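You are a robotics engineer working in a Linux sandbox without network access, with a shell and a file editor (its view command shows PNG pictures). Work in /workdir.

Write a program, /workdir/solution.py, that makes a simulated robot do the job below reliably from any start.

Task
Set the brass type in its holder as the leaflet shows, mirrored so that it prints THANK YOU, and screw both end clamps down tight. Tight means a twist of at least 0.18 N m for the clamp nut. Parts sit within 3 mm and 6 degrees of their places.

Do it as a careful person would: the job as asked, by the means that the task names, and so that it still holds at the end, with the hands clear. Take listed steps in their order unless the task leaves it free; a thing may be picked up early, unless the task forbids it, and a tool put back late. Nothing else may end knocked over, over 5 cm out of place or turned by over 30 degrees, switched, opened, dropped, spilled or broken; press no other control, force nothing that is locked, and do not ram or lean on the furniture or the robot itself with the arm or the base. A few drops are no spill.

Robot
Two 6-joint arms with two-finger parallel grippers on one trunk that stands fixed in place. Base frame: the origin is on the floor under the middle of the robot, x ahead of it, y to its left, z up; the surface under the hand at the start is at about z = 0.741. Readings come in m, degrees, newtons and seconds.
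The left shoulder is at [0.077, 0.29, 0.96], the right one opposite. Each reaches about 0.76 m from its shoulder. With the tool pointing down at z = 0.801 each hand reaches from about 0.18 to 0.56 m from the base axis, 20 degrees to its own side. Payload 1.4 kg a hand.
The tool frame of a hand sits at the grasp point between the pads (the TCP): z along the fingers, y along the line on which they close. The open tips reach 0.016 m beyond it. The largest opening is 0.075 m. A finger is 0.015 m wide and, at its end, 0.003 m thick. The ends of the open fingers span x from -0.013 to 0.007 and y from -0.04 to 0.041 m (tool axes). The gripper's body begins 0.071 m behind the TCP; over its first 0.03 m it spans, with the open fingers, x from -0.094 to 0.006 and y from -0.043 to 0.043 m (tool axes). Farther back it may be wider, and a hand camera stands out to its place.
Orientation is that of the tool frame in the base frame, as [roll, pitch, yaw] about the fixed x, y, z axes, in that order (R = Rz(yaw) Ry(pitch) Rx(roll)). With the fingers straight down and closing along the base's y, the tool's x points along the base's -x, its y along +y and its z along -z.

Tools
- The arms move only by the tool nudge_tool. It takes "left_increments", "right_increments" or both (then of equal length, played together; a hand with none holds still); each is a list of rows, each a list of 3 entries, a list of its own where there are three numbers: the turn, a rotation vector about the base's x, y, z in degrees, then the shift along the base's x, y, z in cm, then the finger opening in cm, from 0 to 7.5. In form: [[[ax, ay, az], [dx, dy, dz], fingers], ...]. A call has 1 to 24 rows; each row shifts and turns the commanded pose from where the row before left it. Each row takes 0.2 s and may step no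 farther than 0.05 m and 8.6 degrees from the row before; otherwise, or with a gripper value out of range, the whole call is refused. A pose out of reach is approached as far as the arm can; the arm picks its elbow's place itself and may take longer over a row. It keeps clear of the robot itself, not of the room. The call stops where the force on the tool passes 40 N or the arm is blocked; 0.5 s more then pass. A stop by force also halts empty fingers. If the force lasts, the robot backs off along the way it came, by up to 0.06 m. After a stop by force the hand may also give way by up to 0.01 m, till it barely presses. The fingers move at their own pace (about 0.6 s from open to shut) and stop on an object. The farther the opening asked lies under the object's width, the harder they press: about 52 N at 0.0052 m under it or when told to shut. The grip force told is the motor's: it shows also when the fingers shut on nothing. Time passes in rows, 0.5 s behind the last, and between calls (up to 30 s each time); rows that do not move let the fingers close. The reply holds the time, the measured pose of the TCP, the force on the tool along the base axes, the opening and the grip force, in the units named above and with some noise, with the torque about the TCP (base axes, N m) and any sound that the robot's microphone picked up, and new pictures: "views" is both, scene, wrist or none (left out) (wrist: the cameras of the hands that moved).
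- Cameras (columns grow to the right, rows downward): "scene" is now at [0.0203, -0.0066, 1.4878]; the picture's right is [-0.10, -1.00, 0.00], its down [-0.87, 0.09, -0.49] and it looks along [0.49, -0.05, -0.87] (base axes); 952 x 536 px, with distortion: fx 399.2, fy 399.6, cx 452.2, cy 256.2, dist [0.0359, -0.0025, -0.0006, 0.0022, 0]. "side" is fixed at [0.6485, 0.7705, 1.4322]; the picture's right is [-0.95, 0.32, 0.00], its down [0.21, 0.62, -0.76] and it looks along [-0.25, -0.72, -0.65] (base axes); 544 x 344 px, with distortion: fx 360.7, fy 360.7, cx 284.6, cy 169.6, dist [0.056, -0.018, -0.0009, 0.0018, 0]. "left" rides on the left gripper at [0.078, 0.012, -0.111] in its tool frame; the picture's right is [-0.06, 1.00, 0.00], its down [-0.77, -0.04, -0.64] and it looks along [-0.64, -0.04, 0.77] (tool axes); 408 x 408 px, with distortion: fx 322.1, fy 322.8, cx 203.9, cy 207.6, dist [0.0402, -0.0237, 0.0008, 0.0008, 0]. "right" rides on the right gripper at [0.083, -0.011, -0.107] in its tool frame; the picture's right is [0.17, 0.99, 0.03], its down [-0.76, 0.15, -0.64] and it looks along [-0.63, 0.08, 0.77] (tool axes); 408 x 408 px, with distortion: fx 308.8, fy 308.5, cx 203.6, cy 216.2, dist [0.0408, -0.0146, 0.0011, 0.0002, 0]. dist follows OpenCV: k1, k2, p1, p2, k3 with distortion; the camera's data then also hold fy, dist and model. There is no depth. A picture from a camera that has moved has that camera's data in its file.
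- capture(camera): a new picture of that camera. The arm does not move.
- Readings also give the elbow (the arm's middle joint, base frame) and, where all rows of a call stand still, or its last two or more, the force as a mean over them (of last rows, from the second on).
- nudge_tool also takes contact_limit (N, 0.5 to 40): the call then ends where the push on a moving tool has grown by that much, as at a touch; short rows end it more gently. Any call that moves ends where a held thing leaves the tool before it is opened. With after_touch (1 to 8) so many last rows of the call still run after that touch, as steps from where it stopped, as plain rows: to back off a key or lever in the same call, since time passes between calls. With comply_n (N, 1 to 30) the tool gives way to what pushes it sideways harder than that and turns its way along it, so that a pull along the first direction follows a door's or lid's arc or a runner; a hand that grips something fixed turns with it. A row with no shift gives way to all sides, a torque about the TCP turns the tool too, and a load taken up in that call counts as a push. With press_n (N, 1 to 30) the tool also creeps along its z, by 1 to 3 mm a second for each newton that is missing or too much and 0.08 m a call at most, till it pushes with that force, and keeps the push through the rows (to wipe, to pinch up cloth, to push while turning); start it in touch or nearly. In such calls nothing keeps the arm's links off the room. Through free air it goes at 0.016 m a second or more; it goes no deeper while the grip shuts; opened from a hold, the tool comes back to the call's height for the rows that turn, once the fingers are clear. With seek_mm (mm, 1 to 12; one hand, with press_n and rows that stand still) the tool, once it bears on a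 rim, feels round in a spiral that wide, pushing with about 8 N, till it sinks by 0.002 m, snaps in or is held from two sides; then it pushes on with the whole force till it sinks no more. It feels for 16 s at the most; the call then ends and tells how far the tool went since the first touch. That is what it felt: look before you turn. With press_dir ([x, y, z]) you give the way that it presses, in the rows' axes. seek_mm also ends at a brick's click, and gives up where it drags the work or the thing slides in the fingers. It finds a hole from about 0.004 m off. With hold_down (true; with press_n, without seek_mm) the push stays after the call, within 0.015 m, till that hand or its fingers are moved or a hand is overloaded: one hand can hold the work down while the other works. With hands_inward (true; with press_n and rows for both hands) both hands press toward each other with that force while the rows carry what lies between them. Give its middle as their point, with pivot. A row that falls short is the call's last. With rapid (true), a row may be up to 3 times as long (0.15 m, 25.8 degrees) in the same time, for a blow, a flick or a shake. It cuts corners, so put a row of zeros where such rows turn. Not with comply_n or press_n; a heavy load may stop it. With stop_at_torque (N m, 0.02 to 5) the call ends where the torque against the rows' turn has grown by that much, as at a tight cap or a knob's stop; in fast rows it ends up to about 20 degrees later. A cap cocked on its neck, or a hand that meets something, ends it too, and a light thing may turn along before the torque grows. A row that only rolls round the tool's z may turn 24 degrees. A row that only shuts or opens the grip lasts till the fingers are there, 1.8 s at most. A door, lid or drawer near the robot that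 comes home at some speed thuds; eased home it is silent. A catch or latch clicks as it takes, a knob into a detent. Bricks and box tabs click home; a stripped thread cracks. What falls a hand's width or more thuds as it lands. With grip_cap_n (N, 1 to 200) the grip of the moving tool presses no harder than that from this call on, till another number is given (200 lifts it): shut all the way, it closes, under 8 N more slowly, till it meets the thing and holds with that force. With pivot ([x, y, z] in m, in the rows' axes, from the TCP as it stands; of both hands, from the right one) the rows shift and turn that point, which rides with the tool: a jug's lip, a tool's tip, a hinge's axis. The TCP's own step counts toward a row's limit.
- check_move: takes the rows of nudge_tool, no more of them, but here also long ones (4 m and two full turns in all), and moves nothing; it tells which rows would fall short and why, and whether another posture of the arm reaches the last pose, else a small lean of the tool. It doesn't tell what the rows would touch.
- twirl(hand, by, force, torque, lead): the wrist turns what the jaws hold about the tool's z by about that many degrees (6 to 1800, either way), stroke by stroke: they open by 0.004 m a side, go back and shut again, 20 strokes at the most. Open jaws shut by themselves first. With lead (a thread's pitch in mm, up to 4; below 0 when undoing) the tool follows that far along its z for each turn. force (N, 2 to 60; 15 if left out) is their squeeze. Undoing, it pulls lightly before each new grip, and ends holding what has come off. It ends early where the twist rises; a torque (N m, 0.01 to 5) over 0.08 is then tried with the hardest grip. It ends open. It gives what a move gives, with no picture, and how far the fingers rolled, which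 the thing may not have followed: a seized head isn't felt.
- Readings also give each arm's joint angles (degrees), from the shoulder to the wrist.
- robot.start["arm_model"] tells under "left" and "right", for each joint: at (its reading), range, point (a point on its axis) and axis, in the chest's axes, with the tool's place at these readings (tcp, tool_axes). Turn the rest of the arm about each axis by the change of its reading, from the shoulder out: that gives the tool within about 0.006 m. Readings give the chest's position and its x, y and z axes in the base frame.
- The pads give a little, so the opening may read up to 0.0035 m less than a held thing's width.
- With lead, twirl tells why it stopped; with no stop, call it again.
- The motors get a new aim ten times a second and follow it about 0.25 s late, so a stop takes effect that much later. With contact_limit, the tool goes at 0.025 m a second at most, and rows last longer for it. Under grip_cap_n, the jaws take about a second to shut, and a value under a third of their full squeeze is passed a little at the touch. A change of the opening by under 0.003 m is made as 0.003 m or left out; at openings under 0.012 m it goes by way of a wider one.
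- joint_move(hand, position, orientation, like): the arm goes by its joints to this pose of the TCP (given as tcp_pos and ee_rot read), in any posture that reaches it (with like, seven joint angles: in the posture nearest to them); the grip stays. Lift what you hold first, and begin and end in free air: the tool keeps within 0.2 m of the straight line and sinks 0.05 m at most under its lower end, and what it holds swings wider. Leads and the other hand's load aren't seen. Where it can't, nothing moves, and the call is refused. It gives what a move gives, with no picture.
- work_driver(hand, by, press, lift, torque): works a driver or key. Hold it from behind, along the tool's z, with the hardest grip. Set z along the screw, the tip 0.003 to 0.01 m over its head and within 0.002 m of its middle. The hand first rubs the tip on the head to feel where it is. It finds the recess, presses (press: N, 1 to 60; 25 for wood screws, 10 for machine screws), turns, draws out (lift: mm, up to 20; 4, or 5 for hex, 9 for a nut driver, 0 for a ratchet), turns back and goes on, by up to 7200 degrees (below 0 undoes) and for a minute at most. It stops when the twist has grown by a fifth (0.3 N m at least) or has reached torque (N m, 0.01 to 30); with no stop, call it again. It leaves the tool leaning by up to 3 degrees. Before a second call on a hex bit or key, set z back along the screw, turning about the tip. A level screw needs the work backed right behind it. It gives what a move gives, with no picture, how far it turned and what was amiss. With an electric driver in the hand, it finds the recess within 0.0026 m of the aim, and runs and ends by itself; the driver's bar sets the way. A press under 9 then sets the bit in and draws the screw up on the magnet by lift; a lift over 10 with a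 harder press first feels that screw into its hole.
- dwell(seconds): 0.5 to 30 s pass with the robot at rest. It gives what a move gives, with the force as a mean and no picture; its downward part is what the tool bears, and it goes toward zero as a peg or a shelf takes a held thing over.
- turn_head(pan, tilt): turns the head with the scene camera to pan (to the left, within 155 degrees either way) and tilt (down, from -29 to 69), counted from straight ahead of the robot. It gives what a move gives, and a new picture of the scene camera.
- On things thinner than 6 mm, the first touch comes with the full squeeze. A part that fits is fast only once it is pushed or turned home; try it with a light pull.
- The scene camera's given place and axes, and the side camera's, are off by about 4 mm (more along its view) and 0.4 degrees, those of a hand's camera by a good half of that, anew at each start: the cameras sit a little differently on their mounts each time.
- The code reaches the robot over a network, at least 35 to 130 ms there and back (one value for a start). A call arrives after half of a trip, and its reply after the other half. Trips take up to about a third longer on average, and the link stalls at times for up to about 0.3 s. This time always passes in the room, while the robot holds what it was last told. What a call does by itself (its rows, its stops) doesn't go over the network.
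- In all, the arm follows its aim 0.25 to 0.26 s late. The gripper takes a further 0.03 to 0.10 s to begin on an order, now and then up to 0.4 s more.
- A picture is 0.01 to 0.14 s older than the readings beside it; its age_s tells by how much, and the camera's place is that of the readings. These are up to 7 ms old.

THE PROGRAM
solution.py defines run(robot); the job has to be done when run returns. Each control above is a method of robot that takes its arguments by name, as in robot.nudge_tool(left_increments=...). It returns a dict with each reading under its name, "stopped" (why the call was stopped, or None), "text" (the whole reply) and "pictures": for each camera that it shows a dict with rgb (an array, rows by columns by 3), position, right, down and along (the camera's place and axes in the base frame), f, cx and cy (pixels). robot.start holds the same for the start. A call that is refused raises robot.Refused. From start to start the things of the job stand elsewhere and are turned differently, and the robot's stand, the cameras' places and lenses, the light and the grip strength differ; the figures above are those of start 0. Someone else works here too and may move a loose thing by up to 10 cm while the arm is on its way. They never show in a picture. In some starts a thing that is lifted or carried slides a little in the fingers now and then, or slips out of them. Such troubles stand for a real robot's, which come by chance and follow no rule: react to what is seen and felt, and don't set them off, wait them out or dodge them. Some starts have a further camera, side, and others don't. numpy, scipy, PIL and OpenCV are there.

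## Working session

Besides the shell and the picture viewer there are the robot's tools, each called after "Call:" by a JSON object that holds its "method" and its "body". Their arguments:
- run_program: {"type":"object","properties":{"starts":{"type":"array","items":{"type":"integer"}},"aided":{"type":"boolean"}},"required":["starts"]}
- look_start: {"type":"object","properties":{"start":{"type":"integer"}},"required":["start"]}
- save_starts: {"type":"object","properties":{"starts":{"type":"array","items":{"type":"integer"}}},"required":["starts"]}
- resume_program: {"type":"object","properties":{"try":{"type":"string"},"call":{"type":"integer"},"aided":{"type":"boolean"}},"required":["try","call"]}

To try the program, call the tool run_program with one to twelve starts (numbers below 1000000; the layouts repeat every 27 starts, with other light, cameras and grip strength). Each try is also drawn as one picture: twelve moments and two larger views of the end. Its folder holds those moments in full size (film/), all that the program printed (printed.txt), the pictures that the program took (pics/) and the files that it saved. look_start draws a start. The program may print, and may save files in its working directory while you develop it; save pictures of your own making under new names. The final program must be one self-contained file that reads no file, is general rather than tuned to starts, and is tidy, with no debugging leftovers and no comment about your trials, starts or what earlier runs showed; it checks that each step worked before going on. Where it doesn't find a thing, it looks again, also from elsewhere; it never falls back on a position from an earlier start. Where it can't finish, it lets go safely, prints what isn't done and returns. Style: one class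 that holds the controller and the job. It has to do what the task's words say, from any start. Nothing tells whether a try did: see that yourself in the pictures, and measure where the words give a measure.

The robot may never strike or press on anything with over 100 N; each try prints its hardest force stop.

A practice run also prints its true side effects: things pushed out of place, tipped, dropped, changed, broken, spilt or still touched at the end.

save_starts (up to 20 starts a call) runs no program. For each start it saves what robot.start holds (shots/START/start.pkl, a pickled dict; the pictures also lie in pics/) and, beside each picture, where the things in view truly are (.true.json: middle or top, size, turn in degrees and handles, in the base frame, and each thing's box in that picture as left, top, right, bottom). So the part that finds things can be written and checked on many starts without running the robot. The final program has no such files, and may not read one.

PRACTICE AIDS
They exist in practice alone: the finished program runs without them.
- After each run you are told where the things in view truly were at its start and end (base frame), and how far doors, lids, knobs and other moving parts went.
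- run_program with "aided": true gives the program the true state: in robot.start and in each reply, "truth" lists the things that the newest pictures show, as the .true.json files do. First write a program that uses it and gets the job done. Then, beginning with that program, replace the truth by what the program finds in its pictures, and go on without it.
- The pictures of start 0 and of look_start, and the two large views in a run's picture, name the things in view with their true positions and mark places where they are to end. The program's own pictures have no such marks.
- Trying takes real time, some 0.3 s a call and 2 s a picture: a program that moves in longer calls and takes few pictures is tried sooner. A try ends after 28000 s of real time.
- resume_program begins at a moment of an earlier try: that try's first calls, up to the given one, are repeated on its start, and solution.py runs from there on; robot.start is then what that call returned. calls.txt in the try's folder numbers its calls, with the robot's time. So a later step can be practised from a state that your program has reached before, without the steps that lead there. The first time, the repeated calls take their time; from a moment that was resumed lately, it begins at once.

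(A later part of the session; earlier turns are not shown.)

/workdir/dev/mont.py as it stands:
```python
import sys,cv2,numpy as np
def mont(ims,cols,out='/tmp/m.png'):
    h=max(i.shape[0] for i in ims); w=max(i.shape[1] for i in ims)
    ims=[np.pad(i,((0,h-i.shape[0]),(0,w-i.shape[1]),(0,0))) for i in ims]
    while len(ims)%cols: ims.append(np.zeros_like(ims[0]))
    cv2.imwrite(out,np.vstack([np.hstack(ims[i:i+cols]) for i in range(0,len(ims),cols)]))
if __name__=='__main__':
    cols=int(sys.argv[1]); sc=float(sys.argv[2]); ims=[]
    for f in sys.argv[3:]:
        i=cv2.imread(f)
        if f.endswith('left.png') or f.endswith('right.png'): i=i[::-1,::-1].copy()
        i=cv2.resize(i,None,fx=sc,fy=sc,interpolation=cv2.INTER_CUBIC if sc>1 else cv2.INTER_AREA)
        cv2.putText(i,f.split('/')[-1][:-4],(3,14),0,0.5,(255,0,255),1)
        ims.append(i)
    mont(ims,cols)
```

```bash
cd /workdir; cat src/30_* src/35_*
```

```text
# ---------------------------------------------------------------- pictures

SCATTER = np.random.default_rng(0).normal(size=(60, 6)) * np.linspace(0, 1.5, 60)[:, None] ** 0.5


def make_view(picture):
    axes = Rotation.from_matrix(np.c_[picture["right"], picture["down"], picture["along"]]).as_matrix()
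    focal = np.array([picture["f"], picture.get("fy", picture["f"])], float)
    return Record(image=np.asarray(picture["rgb"], np.float32), pose=pose(picture["position"], axes), focal=focal,
                  centre=np.array([picture["cx"], picture["cy"]], float),
                  lens=np.array(picture.get("dist", np.zeros(5)), float), blockers=[])


def project(view, points):
    """Pixels of points given in the camera's frame."""
    flat = np.clip(points[..., :2] / np.maximum(points[..., 2:], 1e-3), -2, 2)
    x, y = flat[..., 0], flat[..., 1]
    k1, k2, p1, p2, k3 = view.lens
    r2 = x * x + y * y
    gain = 1 + r2 * (k1 + r2 * (k2 + r2 * k3))
    bent = np.stack([x * gain + 2 * p1 * x * y + p2 * (r2 + 2 * x * x),
                     y * gain + p1 * (r2 + 2 * y * y) + 2 * p2 * x * y], -1)
    return bent * view.focal + view.centre


def in_sight(view, points, blockers=(), margin=1.5 * MM, border=4):
    """Which of the points, given in the camera's frame, show in the picture."""
    pixels = project(view, points)
    seen = (np.abs(points[..., :2]).max(-1) < 1.6 * points[..., 2]) & (points[..., 2] > 0.02)
    seen &= ((pixels > border) & (pixels < np.array(view.image.shape[1::-1]) - 1 - border)).all(-1)
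    for frame, planes in [*view.blockers, *blockers]:
        local = inverse(frame)
        seen[seen] = ~hidden(local[:3, 3], apply(local, points[seen]), planes, margin)
    return seen


def sample(image, pixels):
    pixels = pixels.astype(np.float32)
    return cv2.remap(image, pixels[..., 0], pixels[..., 1], cv2.INTER_CUBIC, borderMode=cv2.BORDER_REPLICATE)


def flatten(view, plane, half, step, blockers=()):
    """The picture as seen square on to the xy plane of a pose in the camera's frame; rows run along y."""
    xs, ys = (np.arange(-round(h / step), round(h / step) + 1) * step for h in np.broadcast_to(half, 2))
    grid = np.stack(np.meshgrid(xs, ys, [0.0]), -1)[:, :, 0]
    points = apply(plane, grid)
    return sample(view.image, project(view, points)), in_sight(view, points, blockers, border=1), grid


def find_edges(image, pixels, normals, looks, reach):
    """For each pixel, how far along its normal the likeliest edges lie, and how far each is to be trusted."""
    offsets = np.arange(-reach - 3, reach + 3.01, 0.5)
    along = normals[:, ::-1] * [-1, 1]
    line = pixels[:, None] + offsets[:, None] * normals[:, None]
    profile = np.mean([sample(image, line + side * along[:, None]) for side in (-1.2, 0, 1.2)], 0)
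    slope = 2 * gaussian_filter1d(profile, 1.3, axis=1, order=1, mode="nearest")
    strength = np.where(looks[:, None] <= TINT, np.linalg.norm(slope, axis=2),
                        np.einsum("nkc,nc->nk", slope, EDGE_COLOUR[looks]))
    inner = strength[:, 1:-1]
    peaks = inner.clip(0) * (inner > strength[:, :-2]) * (inner >= strength[:, 2:]) * (np.abs(offsets[1:-1]) <= reach)
    greening = gaussian_filter1d(greenness(profile), 4, axis=1, order=1, mode="nearest")[:, 1:-1]
    trust = (1 - 4 / (peaks + 2)).clip(0) * np.where(looks[:, None] == TINT, (greening / 0.02).clip(0.15, 1), 1)
    rows, best = np.arange(len(pixels))[:, None], np.argsort(-trust, axis=1)[:, :int(1 + min(reach / 2, 6))]
    before, top, after = (strength[rows, best + k] for k in range(3))
    fine = 0.25 * (before - after) / np.minimum(before - 2 * top + after, -1e-9)
    return offsets[best + 1] + np.clip(fine, -0.5, 0.5), trust[rows, best]


def align(jacobian, offsets, trust, steps, prior, astray, blur):
    """Draws each trial step on to the edges nearest to it; gives the best step, its misses and its weights."""
    for scale in (*np.geomspace(blur, 0.8, 6), None):
        misses = offsets - (steps @ jacobian.T)[..., None]
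        weights = trust / (1 + (misses / (scale or 1.0)) ** 2) ** 2
        nearest = weights.argmax(2)[..., None]
        misses, weights = (np.take_along_axis(values, nearest, 2)[..., 0] for values in (misses, weights))
        if scale:
            pull = (weights[..., None] * jacobian).transpose(0, 2, 1) / (0.7 * scale) ** 2
            steps = steps + np.linalg.solve(pull @ jacobian + prior,
                                            pull @ misses[..., None] - prior @ (astray + steps)[..., None])[..., 0]
    best = np.argmax(weights.sum(1) - 0.3 * np.einsum("si,ij,sj->s", astray + steps, prior, astray + steps))
    return steps[best], misses[best], weights[best]


def fit_shape(view, outline, guess, spread, blockers=()):
    """Fits a shape's edges to the picture, starting from poses around its guessed one in the camera's frame.

    Spread is the covariance of the guess. The result holds the pose, the information that the picture
    gives on it, the number of edge points in sight and the share of them that were found.
    """
    prior, estimate = np.linalg.inv(spread), guess
    for reach in (None, 4, 2.5):
        eye = inverse(estimate)[:3, 3]
        seen = in_sight(view, apply(estimate, outline.edges[:, :3]), blockers)
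        for planes in outline.solids:
            seen &= ~hidden(eye, outline.edges[:, :3], planes, -0.05 * MM)
        edges = outline.edges[seen]
        if len(edges) < 8:
            return Record(pose=guess, information=np.zeros((6, 6)), count=0, share=0.0)
        points, looks = edges[:, :3], edges[:, 6].astype(int)
        pixels = project(view, apply(estimate, points))
        moves = np.stack([project(view, apply(estimate, points + 1e-5 * e)) - pixels for e in np.eye(3)], 2) / 1e-5
        normals = unit(np.einsum("nij,nj->ni", moves, edges[:, 3:6]))[:, ::-1] * [-1, 1]
        pull = np.einsum("ni,nij->nj", normals, moves)
        jacobian, steps = np.c_[pull, np.cross(points, pull)], np.zeros((1, 6))
        if reach is None:
            steps = SCATTER @ np.linalg.cholesky(spread).T
            reach = np.clip(round(3 * np.percentile(np.std(steps @ jacobian.T, 0), 80)), 4, 40)
        offsets, trust = find_edges(view.image, pixels, normals, looks, reach)
        if (looks == PALE).any():
            found = pixels[:, None] + offsets[..., None] * normals[:, None]
            gaps = np.linalg.norm(found[:, :, None] - pixels[looks == PALE], axis=3).min(2)
            trust = np.where((looks[:, None] == PALE) | (gaps > 2.5) | (len(steps) > 1), trust, trust.clip(0, 0.15))
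        step, misses, weights = align(jacobian, offsets, trust * edges[:, 7:], steps, prior, between(guess, estimate),
                                      max(reach / 4, 1.2))
        estimate = estimate @ screw(step)
    found = (np.abs(misses) < 0.9) & (weights > 0.04 * edges[:, 7])
    return Record(pose=estimate, information=(jacobian * weights[:, None]).T @ jacobian / 0.6 ** 2, count=len(edges),
                  share=float(np.average(found, weights=edges[:, 7])))


def correlate(feature, valid, template, mask):
    """Normalised correlation of a masked template with the valid part of a feature picture."""
    def slide(picture, kernel):
        return cv2.matchTemplate(picture.astype(np.float32), kernel.astype(np.float32), cv2.TM_CCORR)

    feature = (feature - feature.mean()) * valid
    count = np.maximum(slide(valid, mask), 1)
    mean, level = slide(feature, mask) / count, slide(valid, template * mask) / count
    variance = np.maximum(slide(feature ** 2, mask) / count - mean ** 2, 0)
    contrast = np.maximum(slide(valid, template ** 2 * mask) / count - level ** 2, 1e-3)
    score = (slide(feature, template * mask) / count - mean * level) / np.sqrt((variance + 1e-3) * contrast)
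    return score * np.clip(count / mask.sum() / 0.85, 0, 1)


def paint(rings, yaw, half, step):
    """Outlines, turned by yaw and filled, on the same grid as a flattened picture."""
    size, fine = 2 * round(half / step) + 1, 4
    canvas = np.zeros((size * fine, size * fine), np.uint8)
    turn = rotation(yaw * EZ)[:2, :2]
    cv2.fillPoly(canvas, [np.round(16 * ((np.asarray(r) @ turn.T / step + size / 2) * fine - 0.5)).astype(np.int32)
                          for r in rings], 255, shift=4)
    return cv2.resize(canvas, (size, size), interpolation=cv2.INTER_AREA).astype(np.float32) / 255


def peak(scores, grid):
    """The best of a template's scores and the place on the grid that its middle has there."""
    border = (len(grid) - len(scores)) // 2
    return float(scores.max()), grid[border:, border:][np.unravel_index(scores.argmax(), scores.shape)]


def best_match(feature, valid, grid, templates):
    """The score and the pose on the grid of the best of the (yaw, template, mask) triples."""
    score, place, yaw = max(((*peak(correlate(feature, valid, template, mask), grid), yaw)
                             for yaw, template, mask in templates), key=lambda match: match[0])
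    return score, upright(place, yaw)


def greenness(image):
    return np.log((image[..., 1] + 8).clip(1) / (image[..., 0] + 8).clip(1))


def match_type(view, foot, radius, names, yaws=np.arange(36) * 10 * DEG):
    """Scores each letter near a guessed foot pose in the camera's frame; gives name: (score, pose)."""
    step, half = 0.8 * MM, 14.4 * MM
    image, valid, grid = flatten(view, foot @ pose(TYPE_HEIGHT * EZ), radius + half, step)
    feature = np.sqrt(image[..., :2].mean(2).clip(0) / 255) * 4
    result = {}
    for name in names:
        rings = [MM * np.array(ring) for ring in GLYPHS[name]]
        wide, deep = TYPE_WIDTH[name] / 2 - 0.3 * MM, TYPE_DEPTH / 2 - 0.8 * MM
        templates = ((yaw, cv2.GaussianBlur(paint(rings, yaw, half, step), None, 0.7),
                      paint([rectangle(-wide, wide, -deep, deep)], yaw, half, step)) for yaw in yaws)
        score, place = best_match(feature, valid, grid, templates)
        result[name] = (score, foot @ place)
    return result


def match_nut(view, foot, radius):
    """Finds a disc without the bench's tint that has a dark hole in its middle; gives the score and its pose."""
    step, half = 0.8 * MM, 17.6 * MM
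    image, valid, grid = flatten(view, foot @ pose(NUT_HEIGHT * EZ), radius + half, step)
    hole, face, body, margin = (paint([arc(0, 0, r)], 0, half, step) for r in (NUT_HOLE, 8 * MM, NUT_RADIUS, 16.5 * MM))
    score, place = peak((correlate(-greenness(image), valid, body, margin)
                         + correlate(-np.log(image.mean(2).clip(0) + 15), valid, hole, face)) / 2, grid)
    return score, foot @ pose(place)


def match_clamp(view, middle, radius):
    """Finds the clamp's dark outline near a guessed pose of its middle; gives the score and the middle's pose."""
    step, half = 1.2 * MM, 39.6 * MM
    top = middle @ pose(CLAMP_HEIGHT * EZ)
    image, valid, grid = flatten(view, top, radius + half, step)
    feature = -np.log(image[..., 1].clip(0) + 15) - 1.5 * greenness(image).clip(0, None)
    eye, length = inverse(top)[:3, 3], (CLAMP_NOSE + CLAMP_TAIL) / 2
    box = corners((-length, length), (-CLAMP_WIDTH / 2, CLAMP_WIDTH / 2), (-CLAMP_HEIGHT, 0))
    templates = []
    for yaw in np.arange(30) * 6 * DEG:
        points = box @ rotation(yaw * EZ).T
        shadow = (eye + (points - eye) * eye[2] / (eye[2] - points[:, 2:]))[:, :2]
        body = paint([shadow[ConvexHull(shadow).vertices]], 0, half, step)
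        templates.append((yaw, body, cv2.dilate(body, np.ones((9, 9), np.uint8))))
    score, place = best_match(feature, valid, grid, templates)
    return score, middle @ place


def hole_contrast(view, clamp):
    """How much darker than its rim the picture is where a clamp of this pose would have its hole."""
    image, valid, grid = flatten(view, clamp @ pose(CLAMP_HEIGHT * EZ), 8 * MM, 0.5 * MM)
    radius = np.linalg.norm(grid, axis=2)
    hole, rim = valid & (radius < 2.8 * MM), valid & (radius > 4.8 * MM) & (radius < 7.5 * MM)
    if hole.sum() < 30 or rim.sum() < 60:
        return None
    return float(np.log((np.median(image[rim]) + 6) / (image[hole].mean() + 6)))


ROUGH = np.diag([3 * MM, 3 * MM, 5 * MM, 3 * DEG, 3 * DEG, 6 * DEG]) ** 2


def suggestions(view, middle, radius, names):
    """Likely parts near a guessed pose of a middle in the camera's frame, as (score, name, pose), best first."""
    found = []
    letters = match_type(view, middle, radius, [name for name in names if name in ROW])
    ranking = sorted(letters, key=lambda name: -letters[name][0])
    scores = [letters[name][0] for name in ranking] + [0, 0]
    if scores[0] > 0.75 and scores[0] - scores[1] > 0.05:
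        name = ranking[0]
        found += [(scores[0] + 0.1, name, letters[name][1] @ upright(0, turn))
                  for turn in ((0, 90 * DEG) if name == "O" else (0,))]
    if "nut" in names:
        score, place = match_nut(view, middle, radius)
        if score > 0.82:
            found.append((score, "nut", place))
    if "clamp" in names:
        score, place = match_clamp(view, middle, radius + 8 * MM)
        ways = [place @ upright(0, turn) @ pose(-CLAMP_MIDDLE * EX) for turn in (0, np.pi)]
        holes = [hole_contrast(view, fit_shape(view, SHAPES["clamp"], way, ROUGH).pose) for way in ways]
        if None not in holes and abs(holes[0] - holes[1]) > 0.08:
            found.append((score, "clamp", ways[int(np.argmax(holes))]))
    return sorted((entry for entry in found if entry[0] > 0.65), key=lambda entry: -entry[0])


# ---------------------------------------------------------------- the bench as the head camera sees it

SLACK = np.diag(np.repeat([1.5 * MM, 0.5 * DEG], 3) ** 2)
MAP_STEP, MAP_HALF, MAP_MIDDLE = 2 * MM, (0.36, 0.66), 0.54 * EX


def bench_map(view, camera, height):
    """The picture laid on a level plane, with how unlike the bench each cell looks (0 to 1)."""
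    plane = pose(MAP_MIDDLE + height * EZ)
    image, valid, grid = flatten(view, inverse(camera) @ plane, MAP_HALF, MAP_STEP)
    tint = greenness(image)
    usual = np.median(tint[valid & (tint > 0.5 * np.percentile(tint[valid], 85))])
    return Record(image=image, points=apply(plane, grid), odd=np.where(valid, np.clip(1.7 - 2 * tint / usual, 0, 1), 1),
                  light=np.median(image[valid & (tint > 0.8 * usual)], 0))


def map_cells(points):
    """The rows and columns of a bench map under the points."""
    cells = np.round((points[..., :2] - MAP_MIDDLE[:2] + MAP_HALF) / MAP_STEP).astype(int)
    cells = np.clip(cells, 0, np.round(2 * np.array(MAP_HALF) / MAP_STEP).astype(int))
    return cells[..., 1], cells[..., 0]


def disc(radius):
    size = 2 * round(radius / MAP_STEP) + 1
    return cv2.getStructuringElement(cv2.MORPH_ELLIPSE, (size, size))


def silhouette(bench, eye, points):
    """The cells of the map that the convex hull of the points covers, seen from the eye."""
    level = bench.points[0, 0, 2]
    rows, columns = map_cells(eye + (points - eye) * (eye[2] - level) / (eye[2] - points[:, 2:]))
    cover = np.zeros(bench.odd.shape, np.uint8)
    cv2.fillConvexPoly(cover, cv2.convexHull(np.c_[columns, rows].astype(np.int32)), 1)
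    return cover


def guess_holder(bench):
    """The pose of a plate that lies on the bench behind a red stripe, or None."""
    red = (greenness(bench.image) < -0.5) & (bench.image[..., 0] > 1.6 * bench.image[..., 2])
    count, labels = cv2.connectedComponents(red.astype(np.uint8))
    inside = corners(np.linspace(-1, 1, 24) * (PLATE_END - 6 * MM), np.array([-1, 0, 1]) * (PLATE_SIDE - 7 * MM), (0,))
    outside = corners(np.linspace(-1, 1, 24) * PLATE_END, np.array([-1, 1]) * (PLATE_SIDE + 16 * MM), (0,))
    best, found = 0.55, None
    for stripe in (bench.points[labels == label] for label in range(1, count)):
        if not 30 < len(stripe) < 250:
            continue
        along = np.linalg.eigh(np.cov(stripe[:, :2].T))[1][:, 1]
        for yaw in np.arctan2(along[1], along[0]) + np.array([0, 180])[:, None].repeat(7, 1).ravel() * DEG \
                + np.tile(np.arange(-3, 4), 2) * DEG:
            guess = upright(stripe.mean(0), yaw) @ pose((PLATE_SIDE + STRIPE_INSIDE) / 2 * EY)
            score = np.subtract(*(bench.odd[map_cells(apply(guess, part))].mean() for part in (inside, outside)))
            if score > best:
                best, found = score, guess
    return found


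def fit_holder(view, guess, spread, blockers):
    """Fits the holder's edges; from a rough guess, first its plate alone."""
    if np.trace(spread[:3, :3]) > (4 * MM) ** 2:
        for _ in range(2):
            rough = fit_shape(view, PLATE, guess, spread + SLACK, blockers)
            guess = rough.pose
        spread = np.linalg.inv(np.linalg.inv(spread + SLACK) + blunted(rough, 1.5 * MM, 1.5 * DEG))
    return fit_shape(view, HOLDER, guess, 2 * spread + SLACK, blockers)


def tall_things(bench, covered):
    """The cells that big things cover, such as the leaflet and the proof card, beyond the bench's near side."""
    clear = cv2.morphologyEx((bench.odd < 0.5).astype(np.uint8) | covered, cv2.MORPH_OPEN, disc(4 * MM))
    _, labels, sizes, _ = cv2.connectedComponentsWithStats(clear)
    other = (labels != 1 + sizes[1:, cv2.CC_STAT_AREA].argmax()).astype(np.uint8)
    big = cv2.dilate(cv2.morphologyEx(other, cv2.MORPH_OPEN, disc(26 * MM)), disc(12 * MM)) & other
    return big, big & (np.cumsum(1 - other, axis=1) > 20)


def loose_things(bench, covered, big):
    """Places where something of a part's size lies that neither the known things nor the big ones account for."""
    evidence = np.where(cv2.dilate(covered | big, disc(3 * MM)), 0, bench.odd).astype(np.float32)
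    evidence = cv2.morphologyEx(evidence, cv2.MORPH_OPEN, disc(4 * MM))
    density = cv2.GaussianBlur(evidence, None, 6 * MM / MAP_STEP)
    crowding, places = cv2.GaussianBlur(big.astype(np.float32), None, 14 * MM / MAP_STEP), []
    while density.max() > 0.35:
        cell = np.unravel_index(density.argmax(), density.shape)
        x, y, _ = bench.points[cell]
        if crowding[cell] < 0.2 and x > 0.2 and abs(y) < 0.6 and np.hypot(x - 0.06, abs(y) - 0.3) < 0.75:
            places.append(bench.points[cell])
        density[np.linalg.norm(bench.points - bench.points[cell], axis=2) < 27 * MM] = 0
    return places
```

```bash
cd /workdir; cat src/40_*; ls dev; cat dev/build.py; cat dev/x_gather.py; cat dev/ed.py
```

```text
# ---------------------------------------------------------------- arm kinematics

MOVING_JOINTS = [0, 1, 3, 4, 5, 6]
# What is unknown about an arm: its stand's shift and tilt, and each joint's offset and passing play.
STAND, OFFSET, PLAY = slice(0, 5), slice(5, 11), slice(11, 17)
PLAY_SIZE = np.array([0.12, 0.08, 0.08, 0.14, 0.16, 0.12]) * DEG
ARM_SIGMA = np.r_[np.array([10, 4, 10]) * MM, np.array([0.6, 1.6, 0.6, 2, 2, 4.5, 1.6, 2.5]) * DEG, PLAY_SIZE]
BACKLASH = np.array([0.19, 0, 0, 0, 0, 0]) * DEG


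def make_chain(model, chest):
    """An arm's six joints in the base frame; the axes of the last two meet at the wrist."""
    def rows(key):
        return np.array(model[key], float)[MOVING_JOINTS]

    points, axes = apply(chest, rows("point")), unit(rows("axis")) @ chest[:3, :3].T
    tool = chest @ pose(model["tcp"], Rotation.from_matrix(np.transpose(model["tool_axes"])).as_matrix())
    return Record(zero=rows("at") * DEG, limits=rows("range") * DEG, points=points, axes=axes, tool=tool,
                  wrist=points[5] + axes[5] * (axes[5] @ (points[4] - points[5])))


def forward(chain, joints):
    frame = chain.tool
    for axis, point, angle in zip(chain.axes[::-1], chain.points[::-1], (joints - chain.zero)[::-1]):
        frame = turned(frame, axis * angle, point)
    return frame


def angle_about(axis, first, second):
    sine = axis @ (first[[1, 2, 0]] * second[[2, 0, 1]] - first[[2, 0, 1]] * second[[1, 2, 0]])
    return np.arctan2(sine, first @ second - (first @ axis) * (second @ axis))


def solve_joints(chain, tool):
    """The joint angles, elbow up, that give the tool's pose; None beyond the stretched arm."""
    axes, points, normal = chain.axes, chain.points, chain.axes[1]
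    motion = tool @ inverse(chain.tool)
    swing = angle_about(axes[0], chain.wrist - points[0], apply(motion, chain.wrist) - points[0])
    motion = turned(motion, -swing * axes[0], points[0])
    turn = motion[:3, :3]
    pitch = angle_about(normal, axes[5], turn @ axes[5])
    turn = rotation(-pitch * normal) @ turn
    side = angle_about(axes[4], axes[5], turn @ axes[5])
    roll = angle_about(axes[5], axes[4], rotation(-side * axes[4]) @ turn @ axes[4])
    span = apply(motion, chain.wrist) - rotation(pitch * normal) @ (chain.wrist - points[3]) - points[1]
    upper, fore = points[2] - points[1], points[3] - points[2]
    cosine = (span @ span - upper @ upper - fore @ fore) / (2 * np.linalg.norm(upper) * np.linalg.norm(fore))
    if abs(cosine) >= 1:
        return None
    elbow = np.arccos(cosine) - angle_about(normal, upper, fore)
    shoulder = angle_about(normal, upper + rotation(elbow * normal) @ fore, span)
    return wrap(chain.zero + [swing, shoulder, elbow, pitch - shoulder - elbow, side, roll])


def freedom(chain, joints):
    """The least angle by which the joints could still turn before a limit or the stretched elbow."""
    if joints is None:
        return -1.0
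    return min((joints - chain.limits[:, 0]).min(), (chain.limits[:, 1] - joints).min(), (joints[2] - 20 * DEG) / 2)


def mismatch(tool, target):
    """The shift and turn from the tool to the target in base axes."""
    return np.r_[target[:3, 3] - tool[:3, 3], rotation_vector(target[:3, :3] @ tool[:3, :3].T)]


def slopes_at(chain, joints, point):
    """How a point of the tool shifts, and the tool turns, with each joint."""
    tool = forward(chain, joints) @ pose(point)
    return np.transpose([mismatch(tool, forward(chain, joints + step) @ pose(point)) for step in 1e-5 * np.eye(6)]) / 1e-5


def polar_pose(chain, bearing, reach, height, heading=0.0, lean=0.0, bank=0.0):
    """The tool's pose from its bearing and distance from the arm's stand; heading counts from the bearing."""
    x, y = chain.points[0, :2] + reach * np.array([np.cos(bearing), np.sin(bearing)])
    return pose((x, y, height), tool_axes(bearing + heading, lean, bank))


def polar_of(chain, tool):
    x, y = tool[:2, 3] - chain.points[0, :2]
    bearing, heading = np.arctan2(y, x), np.arctan2(-tool[0, 1], tool[1, 1])
    return np.array([bearing, np.hypot(x, y), tool[2, 3], wrap(heading - bearing),
                     np.arctan2(-tool[2, 0], -tool[2, 2]), np.arcsin(tool[2, 1])])


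def eased(chain, path, pace):
    """Joint angles, a row apart, that start and end gently along a path of joint angles."""
    path = np.array(path)
    tools = [forward(chain, joints) for joints in path]
    steps = np.array([mismatch(*pair) for pair in zip(tools, tools[1:])])
    rows = np.max([np.linalg.norm(steps[:, :3], axis=1) / (34 * MM), np.linalg.norm(steps[:, 3:], axis=1) / (6.8 * DEG),
                   np.abs(np.diff(path, axis=0)).max(1) / (7.5 * DEG)], 0) / pace
    marks = np.r_[0, np.cumsum(rows + 1e-9)]
    ramp = np.arange(1, np.ceil(marks[-1] + 1.6) + 1)
    speeds = np.minimum(ramp, ramp[::-1]).clip(0, 2.5)
    reached = np.cumsum(speeds) / speeds.sum() * marks[-1]
    return list(np.transpose([np.interp(reached, marks, column) for column in path.T]))


def stand_of(chain, errors):
    return pose(chain.points[0]) @ screw(np.r_[errors[STAND], 0]) @ pose(-chain.points[0])


def true_pose(chain, errors, joints):
    """Where the tool truly is at these joint readings."""
    return stand_of(chain, errors) @ forward(chain, joints + errors[OFFSET] + errors[PLAY])


def readings_for(chain, errors, tool):
    """The joint readings at which the tool truly has this pose, or None."""
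    joints = solve_joints(chain, inverse(stand_of(chain, errors)) @ tool)
    return None if joints is None else joints - errors[OFFSET] - errors[PLAY]


# ---------------------------------------------------------------- the running estimate of everything unknown

def add_unknowns(belief, mean, sigma):
    """Adds independent unknowns to the estimate and gives their slots."""
    slots = len(belief.mean) + np.arange(len(mean))
    belief.mean, belief.spread = np.pad(belief.mean, (0, len(mean))), np.pad(belief.spread, (0, len(mean)))
    reset_unknowns(belief, slots, mean, sigma)
    return slots


def reset_unknowns(belief, slots, mean, sigma):
    fade_unknowns(belief, slots, np.zeros(len(slots)), sigma)
    belief.mean[slots] = mean


def fade_unknowns(belief, slots, kept, sigma):
    """Keeps only a share of what is known on these unknowns, which scatter about zero."""
    belief.mean[slots] *= kept
    belief.spread[slots] *= kept[:, None]
    belief.spread[:, slots] *= kept
    belief.spread[slots, slots] += (1 - kept ** 2) * np.square(sigma)


def linearise(predict, mean, slots):
    """A predicted pose and how it shifts and turns with each of the slots."""
    centre, columns = predict(mean), []
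    for slot in slots:
        nudged = mean.copy()
        nudged[slot] += 1e-5
        columns.append(between(centre, predict(nudged)) / 1e-5)
    return centre, np.transpose(columns)


def foresee(belief, predict, slots):
    """A predicted pose and its covariance."""
    centre, slopes = linearise(predict, belief.mean, slots)
    return centre, slopes @ belief.spread[np.ix_(slots, slots)] @ slopes.T


def assimilate(belief, predict, slots, measured, information, gate=60):
    """Updates the estimate with a measured pose unless that is too far from the predicted one."""
    strengths, directions = np.linalg.eigh((information + information.T) / 2)
    whiten, mean = (directions * np.sqrt(strengths.clip(0))).T, belief.mean
    for _ in range(2):
        centre, slopes = linearise(predict, mean, slots)
        surprise = whiten @ (between(centre, measured) + slopes @ (mean - belief.mean)[slots])
        slopes = whiten @ slopes
        cross = belief.spread[:, slots] @ slopes.T
        inner = np.linalg.inv(slopes @ cross[slots] + np.eye(6))
        mean = belief.mean + cross @ inner @ surprise
    if surprise @ inner @ surprise > gate:
        return False
    spread = belief.spread - cross @ inner @ cross.T
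    belief.mean, belief.spread = mean, (spread + spread.T) / 2
    return True


def blunted(fit, shift, turn, depth=0.0):
    """A fit's information, less what a shape's own faults put in doubt; depth is a share of the distance."""
    floor = np.diag(np.r_[np.full(3, shift), np.broadcast_to(turn, 3)] ** 2)
    eye = depth * inverse(fit.pose)[:3, 3]
    floor[:3, :3] += np.outer(eye, eye)
    return fit.information @ np.linalg.inv(np.eye(6) + floor @ fit.information)
build.py
check.py
core.py
cp.py
drift.py
e1.py
e10.py
e11.py
e2.py
e3.py
e4.py
e5.py
e6.py
e7.py
e8.py
e9.py
ed.py
exp_arm.py
exp_head.py
finger.pkl
fit_finger.py
fit_holder.py
ikfit.py
ikfit2.py
ikfit3.py
lib.py
logger.py
meas.pkl
meas2.pkl
mont.py
notes.py
plot.py
show.py
sits.py
slips.py
t_armfit.py
t_armfit2.py
t_armfit3.py
t_dbg.py
t_dims.py
t_hand.py
t_hold.py
t_hold2.py
t_hold3.py
t_hold4.py
t_ik.py
t_lag.py
t_lag2.py
t_low.py
t_meas.py
t_nut.py
t_parts.py
t_plan.py
t_play.py
t_plot.py
t_prof.py
t_refit.py
t_replay.py
t_scene.py
t_tmp.py
t_tmp2.py
t_tmp3.py
t_var.py
x_gather.py
import glob,sys,re
s=''.join(open(f).read() for f in sorted(glob.glob('/workdir/src/*.py')))
res=[a[7:] for a in sys.argv if a.startswith('resume=')]; sys.argv=[a for a in sys.argv if not a.startswith('resume=')]
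if res:
    import base64
    run,n=res[0].split(':'); s+='\nRESUME=%r\n'%base64.b64encode(open(f'/workdir/runs/{run}/cp{n}.pkl','rb').read())
if len(sys.argv)>1:
    s=s.replace('share=float(np.average(found, weights=edges[:, 7])))','share=float(np.average(found, weights=edges[:, 7])), debug=(edges, pixels, normals, offsets, weights))')
    s+='\n\n'+open('/workdir/dev/logger.py').read()+''.join('\n'+open(f).read() for f in sys.argv[1:] if f!='-')
else:
    s=''.join(l for l in s.splitlines(True) if not re.match(r'\s*self\.(note\w*|say|checkpoint)\(',l))
compile(s,'solution.py','exec')
open('/workdir/solution.py','w').write(s)
class G(Logged):
    def work(s):
        s.persist(s.prepare); print(s.persist(s.gather)); s.checkpoint('end')
JOB=G
import glob
def F(n): return glob.glob(f'/workdir/src/{n}_*')[0]
def sub(n,a,b):
    s=open(F(n)).read(); assert s.count(a)>=1,(n,a); open(F(n),'w').write(s.replace(a,b))
def cut(n,a,b,new):
    s=open(F(n)).read(); i=s.index(a); j=s.index(b,i) if b else len(s); open(F(n),'w').write(s[:i]+new+s[j:])
```

```bash
cd /workdir; ls runs | tail -20; cat dev/logger.py; cat dev/drift.py; cat dev/check.py
```

```text
032_start33
032_start38
033_start7
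034_start29
034_start35
034_start36
034_start37
034_start40
034_start41
034_start42
034_start43
034_start44
034_start45
034_start46
034_start48
035_start34
035_start35
035_start39
035_start61
035_start66
import pickle,traceback,copy,time
np.set_printoptions(precision=1,suppress=True,linewidth=220)
U6=np.array([1e3]*3+[1/DEG]*3)
def tname(t):
    n=t['name']; return 'nut' if 'nut' in n else 'clamp' if 'clamp' in n else 'heart' if 'heart' in n else n.split()[1].upper() if 'letter' in n else None
class Logged(Typesetter):
    def __init__(s,robot):
        s.log=[]; s.n=0; s.notes=open('notes.txt','w'); s.t=0; s.truth=[]; s.t0=time.time(); s.npic=0
        s.rec('start',{},robot.start); s.robot=robot
        if 'RESUME' not in globals(): super().__init__(robot)
        g=globals(); fs,fh=fit_shape,fit_holder; names={id(v):k for k,v in SHAPES.items()}
        def fs2(view,outline,guess,spread,blockers=()):
            if id(outline) in names: s.log[-1].setdefault('args',[]).append((names[id(outline)],guess,spread,[*view.blockers,*blockers]))
            return fs(view,outline,guess,spread,blockers)
        def fh2(view,guess,spread,blockers):
            s.log[-1].setdefault('args',[]).append(('holder',guess,spread,[*view.blockers,*blockers])); return fh(view,guess,spread,blockers)
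        g['fit_shape'],g['fit_holder']=fs2,fh2
    def say(s,*a): print(f'[{s.n}]',*(round(float(x),2) if isinstance(x,(float,np.floating)) else x for x in a),file=s.notes,flush=True)
    def rec(s,name,kw,r):
        d={k:v for k,v in r.items() if k!='pictures'}
        d['pictures']={c:{k:v for k,v in p.items() if k!='rgb'} for c,p in r['pictures'].items()}
        s.npic+=len(d['pictures'])
        if r.get('truth') and d['pictures']: s.truth=r['truth']
        s.log.append(dict(n=s.n,name=name,kw=kw,r=d,fits=[])); s.t=r.get('t',s.t)
        for l in r.get('text','').splitlines():
            if any(w in l.lower() for w in ('sound','heard','short','thud','crack','click')): s.say('TEXT',l[:200])
    def call(s,control,**kw):
        s.n+=1; r=super().call(control,**kw); s.rec(control,kw,r)
        s.log[-1]['q']={a.hand:a.joints.copy() for a in s.arms}; s.log[-1]['tool']={a.hand:s.tool(a) for a in s.arms}
        return r
    def drive(s,arm,commands,*a,**k):
        try: return super().drive(arm,commands,*a,**k)
        finally: s.log[-1]['cmd']={a.hand:a.command.copy() for a in s.arms}; s.log[-1]['hand']=arm.hand
    def note(s,tag,fit,guess,view):
        s.say('    fit',tag,f'{fit.share:.2f}',fit.count,between(guess,fit.pose)*U6)
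        if fit.count: s.log[-1]['fits'].append(dict(tag=tag,pose=fit.pose,px=project(view,apply(fit.pose,fit.debug[0][:,:3])).astype(np.float32),w=fit.debug[4].astype(np.float32),share=fit.share,guess=guess))
        s.log[-1]['camera']=view.camera(s.belief.mean); s.log[-1]['mount']={a.hand:a.mount for a in s.arms}; s.log[-1]['holder']=s.holder(); s.log[-1]['width']={a.hand:a.width for a in s.arms}
    def note_chart(s,b,covered,big,tall):
        im=b.image[:,:,::-1].clip(0,255).astype(np.uint8).copy(); im[big>0,0]=255; im[tall>0,2]=255; im[tall>0,1]//=2; im[covered>0,2]=200
        for p in loose_things(b,covered,big): r,c=map_cells(p); cv2.circle(im,(int(c),int(r)),10,(255,0,255),1)
        cv2.imwrite(f'chart{s.n}.png',im.transpose(1,0,2)[::-1,::-1])
    def checkpoint(s,tag):
        keep={k:v for k,v in vars(s).items() if k not in ('robot','log','notes','t0','npic')}
        pickle.dump(keep,open(f'cp{s.n}.pkl','wb')); s.say('CHECKPOINT',tag)
    def prepare(s):
        return 'RESUME' in globals() or super().prepare()
    def restore(s):
        import base64
        vars(s).update(pickle.loads(base64.b64decode(RESUME))); s.log[0]['n']=s.n
    def save(s):
        pickle.dump(s.log,open('log.pkl','wb')); print(f'calls {s.n} pics {s.npic} t {s.t:.0f} real {time.time()-s.t0:.0f} cpu {time.process_time():.0f}')
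JOB=Logged
def run(robot):
    j=JOB(robot)
    if 'RESUME' in globals(): j.restore()
    try: j.work()
    except Exception: print(traceback.format_exc()[-700:])
    finally: j.save()
from core import *
np.set_printoptions(precision=1)
L=pickle.load(open(f'/workdir/runs/{sys.argv[1]}/log.pkl','rb')); C=chains(L)
for e in L:
    if not int(sys.argv[2])<=e['n']<=int(sys.argv[3]): continue
    for f in e['fits']:
        h=list(e['r']['pictures'])[0]
        if h=='scene' or f['tag']=='grip': continue
        P=e['camera']@f['pose']; G=e['camera']@f['guess']; name=f['tag'].split()[-1]
        T=[tpose(t,t['foot_top_z'][0]) for t in e['r'].get('truth',[]) if tname(t)==name]
        d=min(((P-t)[:3,3]*1e3 for t in T),key=np.linalg.norm) if T else P[:3,3]*1e3
        print(e['n'],h[0],f['tag'][:3],name,f"{f['share']:.2f}",'seen-true',d,'innov',(P-G)[:3,3]*1e3,'tilt',P[:2,2]/DEG,'polar',(polar_of(C[h],e['tool'][h])/[DEG,MM,MM,DEG,DEG,DEG]).round().astype(int))
from core import *
np.set_printoptions(precision=1,suppress=True,linewidth=200)
def report(T):
    nuts=[t for t in T if tname(t)=='nut']; d={tname(t):t for t in T}
    if len(nuts)<2 or 'T' not in d: return 'incomplete truth'
    a,b=(np.array(t['centre'][:2]) for t in nuts)
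    if np.linalg.norm(a-d['T']['centre'][:2])>np.linalg.norm(b-d['T']['centre'][:2]): a,b=b,a; nuts=nuts[::-1]
    H=upright([*(a+b)/2,0],np.arctan2(*(a-b)[::-1])); out=[f'studs {np.linalg.norm(a-b)*1e3:.1f} nutyaw',*[round(wrap(t['yaw']*DEG-yaw_of(H))/DEG) for t in nuts]]
    for s in leaflet():
        if s.name=='nut': continue
        e=min((between(H@s.seat,tpose(t,BEVEL)) for t in T if tname(t)==s.name),key=lambda e:abs(e[0]))
        out.append(f"{s.name[:2]}({e[0]*1e3:.1f},{e[1]*1e3:.1f},{wrap(e[5],np.pi if s.name in REVERSIBLE else 2*np.pi)/DEG:.0f})")
    return ' '.join(map(str,out))
if __name__=='__main__':
  for r in sorted(glob.glob('/workdir/runs/'+sys.argv[1]+'*')):
    L=pickle.load(open(r+'/log.pkl','rb'))
    print(r.split('/')[-1],report(L[-1]['r'].get('truth',[])))
```

```bash
cd /workdir/dev; grep -E "MOVE|SWEEP|SETBACK|swept|CHECKPOINT" ../runs/035_start39/notes.txt | head -50; python3 drift.py 035_start39 0 400 | grep -E " H " | head -40
```

```text
[0] CHECKPOINT prepare 
[19] CHECKPOINT gather 
[53] MOVE H left 180.0 55.0 4.0 False 15.14
[56] SETBACK a pose is beyond the left arm's reach
[56] CHECKPOINT gather 
[56] MOVE heart left 90.0 36.0 0.0 False 6.77
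[86] CHECKPOINT gather 
[86] SWEEP H left [-21.4 704.2 751.7  97.6  -0.  -55. ] [-19.  -77.7   0. ] 35.89
[97]   swept [ 0.7  1.4 -0.6  0.2 -0.1  0.3]
[103] CHECKPOINT gather 
[105] SWEEP H left [-26.9 726.2 752.   87.8  -0.  -55. ] [-38.9 -69.9   0. ] 59.49
[110] SETBACK the H is not where it was
[110] CHECKPOINT gather 
[122] SWEEP H left [-26.7 723.7 752.   87.8  -0.  -55. ] [-38.7 -70.    0. ] 59.6
[125] SETBACK the H is not where it was
[125] CHECKPOINT gather 
[136] MOVE H right 240.0 55.0 4.0 False 20.78
[139] SETBACK the H is not where it was
[139] CHECKPOINT gather 
[148] SWEEP H left [-26.7 721.9 751.8  87.8  -0.  -55. ] [-38.7 -70.    0. ] 59.7
[151] SETBACK the H is not where it was
[151] CHECKPOINT gather 
[162] SWEEP H left [-26.7 724.  751.8  87.8  -0.  -55. ] [-38.7 -70.    0. ] 59.58
[165] SETBACK the H is not where it was
[165] CHECKPOINT gather 
[176] MOVE H right 240.0 55.0 4.0 False 21.38
[179] SETBACK the H is not where it was
[179] CHECKPOINT gather 
[188] MOVE H right 240.0 55.0 4.0 False 20.83
[191] SETBACK the H is not where it was
[191] CHECKPOINT gather 
[200] MOVE H right 240.0 55.0 4.0 False 20.95
[203] SETBACK the H is not where it was
[203] CHECKPOINT gather 
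[212] SWEEP H left [-26.8 722.  751.7  87.8  -0.  -55. ] [-38.8 -70.    0. ] 59.71
[215] SETBACK the H is not where it was
[215] CHECKPOINT end
38 l rec H 0.90 seen-true [ 2.2 -3.4 -0. ] innov [0. 0. 0.] tilt [ 1.2 -1. ] polar [-23 647 826   0  41   0]
56 l tra H 0.80 seen-true [ 7.3 -5.8  2.6] innov [ 5.5 -1.8  2.8] tilt [-1.2  0.8] polar [-24 699 788 -24  54   0]
90 l tra H 0.65 seen-true [-1.1 -3.7 -3. ] innov [-4.5  2.9 -3. ] tilt [-0.8 -1.1] polar [-21 703 784  98   0 -55]
92 l tra H 0.69 seen-true [ 0.7 -4.9 -1.5] innov [-0.6  0.6 -1.8] tilt [-0.2  0.3] polar [-21 700 755  98   0 -55]
103 r rec H 0.94 seen-true [-3.7  1.5  1.7] innov [0. 0. 0.] tilt [ 1. -0.] polar [ 21 612 823   0  40   0]
110 l tra H 0.39 seen-true [-4.6 -5.9 -0.6] innov [-1.4 -7.5 -0.9] tilt [ 0.5 -0.8] polar [-27 726 782  88   0 -55]
119 r rec H 0.92 seen-true [-5.4  4.3  2.9] innov [0. 0. 0.] tilt [ 1.2 -0.5] polar [ 21 618 825   0  40   0]
125 l tra H 0.26 seen-true [-4.8  4.8  0.8] innov [-0.2  0.2  0.6] tilt [ 0.4 -0.1] polar [-27 723 780  88   0 -55]
133 r rec H 0.95 seen-true [-6.7  4.8  3. ] innov [0. 0. 0.] tilt [ 1.4 -0.4] polar [ 21 623 825   0  40   0]
139 r tra H 0.52 seen-true [-6.8  7.4  3.7] innov [-0.9  2.2  3.5] tilt [0.8 1. ] polar [ 21 674 792  21  55   0]
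145 r rec H 0.95 seen-true [-6.7  5.7  3. ] innov [0. 0. 0.] tilt [ 1.6 -0.5] polar [ 21 624 827   0  40   0]
151 l tra H 0.27 seen-true [-5.7  7.7  1.3] innov [0.2 1.6 1.2] tilt [0.3 0.2] polar [-27 721 780  88   0 -55]
159 r rec H 0.94 seen-true [-4.6  4.6  1.2] innov [0. 0. 0.] tilt [ 1.  -0.3] polar [ 21 621 826   0  40   0]
165 l tra H 0.32 seen-true [-0.3  4.8  3.1] innov [3.8 0.1 3. ] tilt [1.8 0.2] polar [-27 723 781  88   0 -54]
173 r rec H 0.93 seen-true [-7.5  5.7  2.2] innov [0. 0. 0.] tilt [ 1.2 -0.2] polar [ 21 624 831   0  41   0]
179 r tra H 0.55 seen-true [-6.7  8.6  4.2] innov [0.1 2.6 4.1] tilt [-0.1  0.6] polar [ 22 673 794  21  55   0]
185 r rec H 0.94 seen-true [-7.5  4.3  1.9] innov [0. 0. 0.] tilt [ 1.5 -0.2] polar [ 21 622 826   0  40   0]
191 r tra H 0.56 seen-true [-8.3  6.2  3.9] innov [-1.5  1.7  3.9] tilt [0.9 0.1] polar [ 21 673 794  21  55   0]
197 r rec H 0.90 seen-true [-6.9  4.   1.7] innov [0. 0. 0.] tilt [1.3 0.1] polar [ 21 621 823   0  40   0]
203 r tra H 0.55 seen-true [-5.3  5.3  3.9] innov [0.9 1.  3.9] tilt [ 4.3 -0.2] polar [ 22 678 799  21  56   0]
209 r rec H 0.93 seen-true [-6.8  4.8  1.7] innov [0. 0. 0.] tilt [ 1.3 -0.1] polar [ 21 621 821   0  40   0]
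215 l tra H 0.39 seen-true [-4.9 -2.5 -1.8] innov [ 1.3 -7.6 -1.8] tilt [ 1.  -1.8] polar [-27 721 780  88   0 -55]
```

```bash
cd /workdir/dev; python3 show.py 035_start39 3 1.3 56 90 110 125 139 133
```

```text
(no output)
```

View /tmp/m.png

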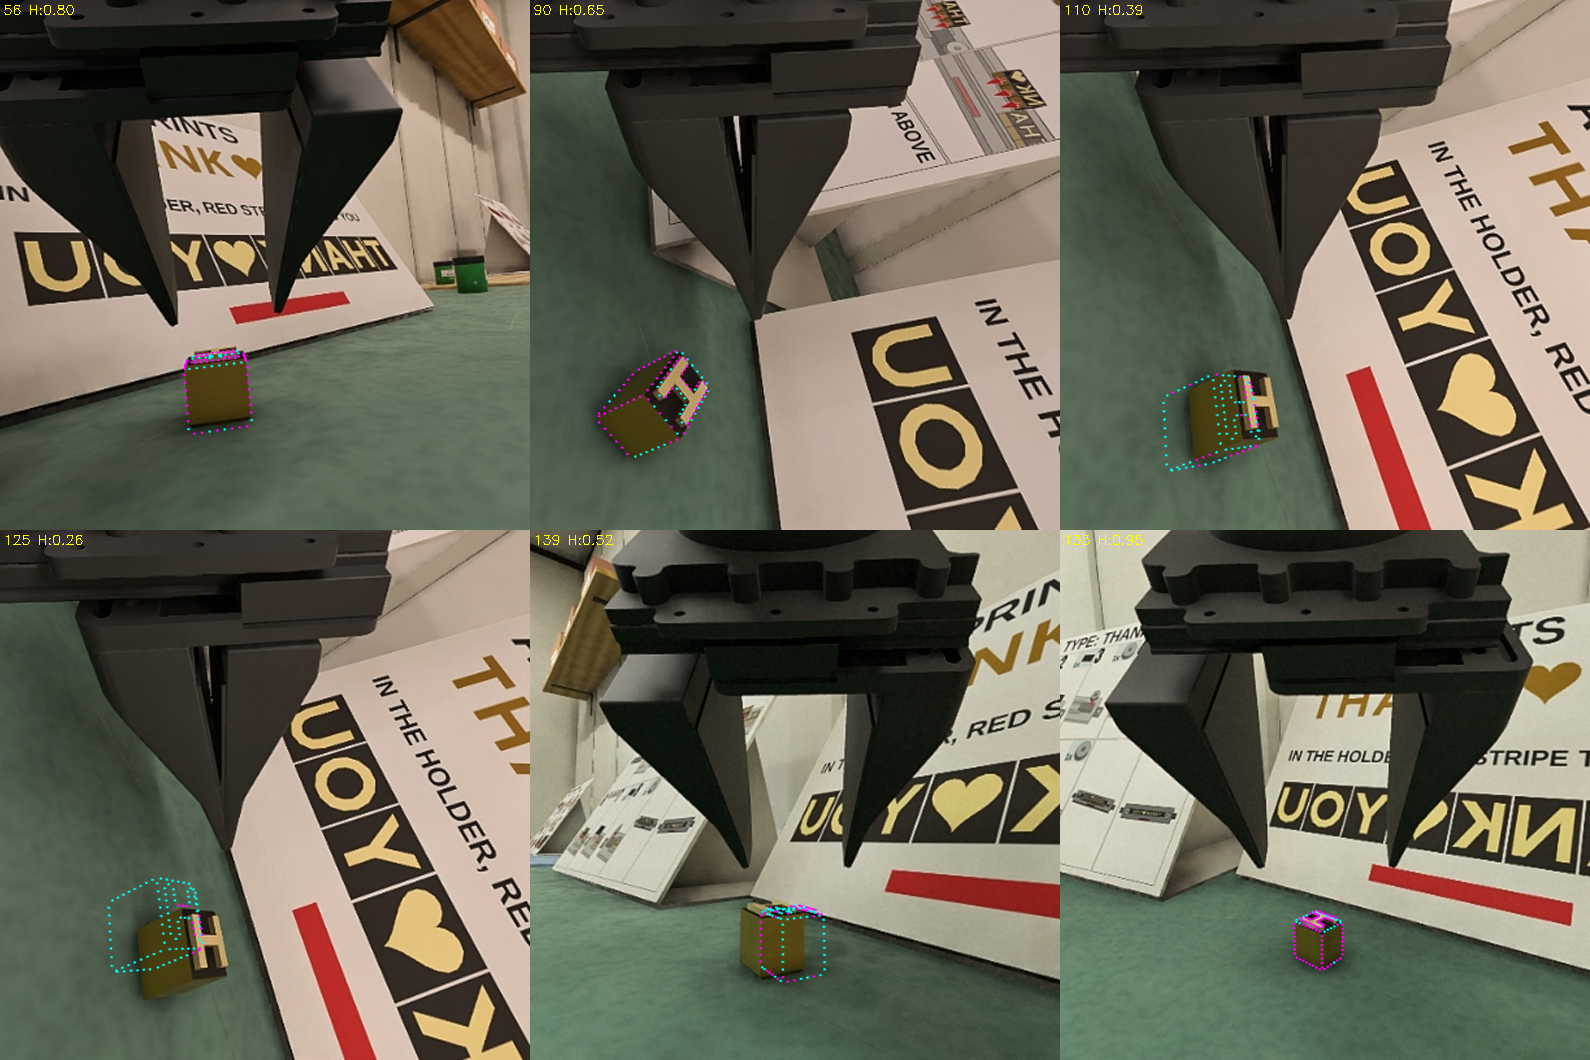

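```bash
cd /workdir/dev; cat core.py; cat show.py; cat t_refit.py | head -30
```

```text
import glob as _g
for _f in sorted(_g.glob('/workdir/src/[1-5]*.py')): exec(compile(open(_f).read().replace('share=float(np.average(found, weights=edges[:, 7])))','share=float(np.average(found, weights=edges[:, 7])), debug=(edges, pixels, normals, offsets, weights))'),_f,'exec'))
import pickle,json,glob,time,sys
from mont import mont
np.set_printoptions(precision=4,suppress=True,linewidth=170)
def loadrun(run):
    L=pickle.load(open(f'/workdir/runs/{run}/log.pkl','rb'))
    F={c:sorted(glob.glob(f'/workdir/runs/{run}/pics/*_{c}.png'),key=lambda f:int(f.split('/')[-1].split('_')[0])) for c in ('left','right','scene','side')}
    k={c:0 for c in F}
    for e in L:
        for c,p in e['r']['pictures'].items():
            p['file']=F[c][k[c]]; k[c]+=1
    return L
def pic(p): return dict(p,rgb=cv2.imread(p['file'])[:,:,::-1].copy())
def read_pose(r,h): return pose(r[h+'_tcp_pos'],Rotation.from_euler('xyz',r[h+'_ee_rot'],degrees=True).as_matrix())
def tname(t):
    n=t['name']; return 'nut' if 'nut' in n else 'clamp' if 'clamp' in n else 'heart' if 'heart' in n else n.split()[1].upper() if 'letter' in n else None
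def tpose(t,z):
    P=upright([*t['centre'][:2],z],t['yaw']*DEG)
    return P@pose((CLAMP_NOSE-CLAMP_TAIL)/2*EX) if tname(t)=='clamp' else P
def draw(view,fits,sc=2,crop=None,size=None):
    i=cv2.resize(view.image[:,:,::-1].clip(0,255).astype(np.uint8),None,fx=sc,fy=sc,interpolation=cv2.INTER_CUBIC)
    for f in fits:
        if not f.count: continue
        e=f.debug[0]; px=project(view,apply(f.pose,e[:,:3])); w=f.debug[4]
        for u,k in zip(px,w): cv2.circle(i,tuple(np.round(((u+.5)*sc-.5)*16).astype(int)),14,(255,0,255) if k>.2 else (255,255,0),-1,cv2.LINE_AA,4)
    if crop is not None:
        u=((crop[:2]+.5)*sc).astype(int); r=int(crop[2]*sc); i=np.pad(i,((400,400),(400,400),(0,0)))[u[1]+400-r:u[1]+400+r,u[0]+400-r:u[0]+400+r]
    if size: i=cv2.resize(i,(size,size),interpolation=cv2.INTER_AREA)
    return i[::-1,::-1].copy()
def jac(ch,q):
    T=forward(ch,q); return np.transpose([mismatch(T,forward(ch,q+1e-6*u))/1e-6 for u in np.eye(6)])
def chains(L): return {h:make_chain(L[0]['r']['arm_model'][h],pose(L[0]['r']['chest position'])) for h in ('left','right')}
# show.py run cols scale n1 n2 ... [crop=r]
from core import *
run,cols,sc=sys.argv[1],int(sys.argv[2]),float(sys.argv[3]); L={e['n']:e for e in loadrun(run)}; ims=[]
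crop=[int(a[5:]) for a in sys.argv if a.startswith('crop=')]; plain='plain' in sys.argv
ns=[]
for a in sys.argv[4:]:
    if a[0].isdigit(): ns+=[int(a)] if '-' not in a else [n for n in range(int(a.split('-')[0]),int(a.split('-')[1])+1) if n in L and L[n]['r']['pictures']]
for n in ns:
    e=L[n]
    for h,p in e['r']['pictures'].items():
        i=cv2.resize(cv2.imread(p['file']),None,fx=sc,fy=sc,interpolation=cv2.INTER_CUBIC if sc>1 else cv2.INTER_AREA)
        for f in [] if plain else e['fits']:
            for u,k in zip(f['px'],f['w']): cv2.circle(i,tuple(np.round(((u+.5)*sc-.5)*16).astype(int)),10,(255,0,255) if k>.2 else (255,255,0),-1,cv2.LINE_AA,4)
        if h!='scene':
            if crop and 'mount' in e:
                u=((project(make_view(pic(p)),apply(e['mount'][h],TIP*EZ))+.5)*sc).astype(int); r=int(crop[0]*sc); i=np.pad(i,((r,r),(r,r),(0,0)))[u[1]:u[1]+2*r,u[0]:u[0]+2*r]
            i=i[::-1,::-1].copy()
        cv2.putText(i,f"{n} "+' '.join(f"{f['tag'].split()[-1]}:{f['share']:.2f}" for f in e['fits']),(3,14),0,.45,(0,255,255),1); ims.append(i)
mont(ims,cols)
from core import *
ims=[]
for run in sys.argv[1:]:
    L=loadrun(run); first=set()
    for e in L:
        for f in e['fits']:
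            (h,p),=e['r']['pictures'].items(); v=make_view(pic(p)); U6=np.array([1e3]*3+[57.3]*3); t=time.time()
            if h!='scene': v.blockers=hand_solids(e['mount'][h],e['width'][h])
            if f['tag']=='holder':
                sp=np.diag(np.array([1.5,1.5,1.5,.4,.4,.4] if h in first else [10,10,10,4,4,3])/U6)**2; first.add(h)
                g=fit_holder(v,f['guess'],sp,[])
                print(run,e['n'],f"{f['share']:.2f} {g.share:.2f}",g.count,(between(f['guess'],g.pose)*U6).round(1),(between(f['pose'],g.pose)*U6).round(1),f'{time.time()-t:.2f}')
                if g.share<.86: ims.append(draw(v,[g],1.6))
mont(ims[:4],2)
```

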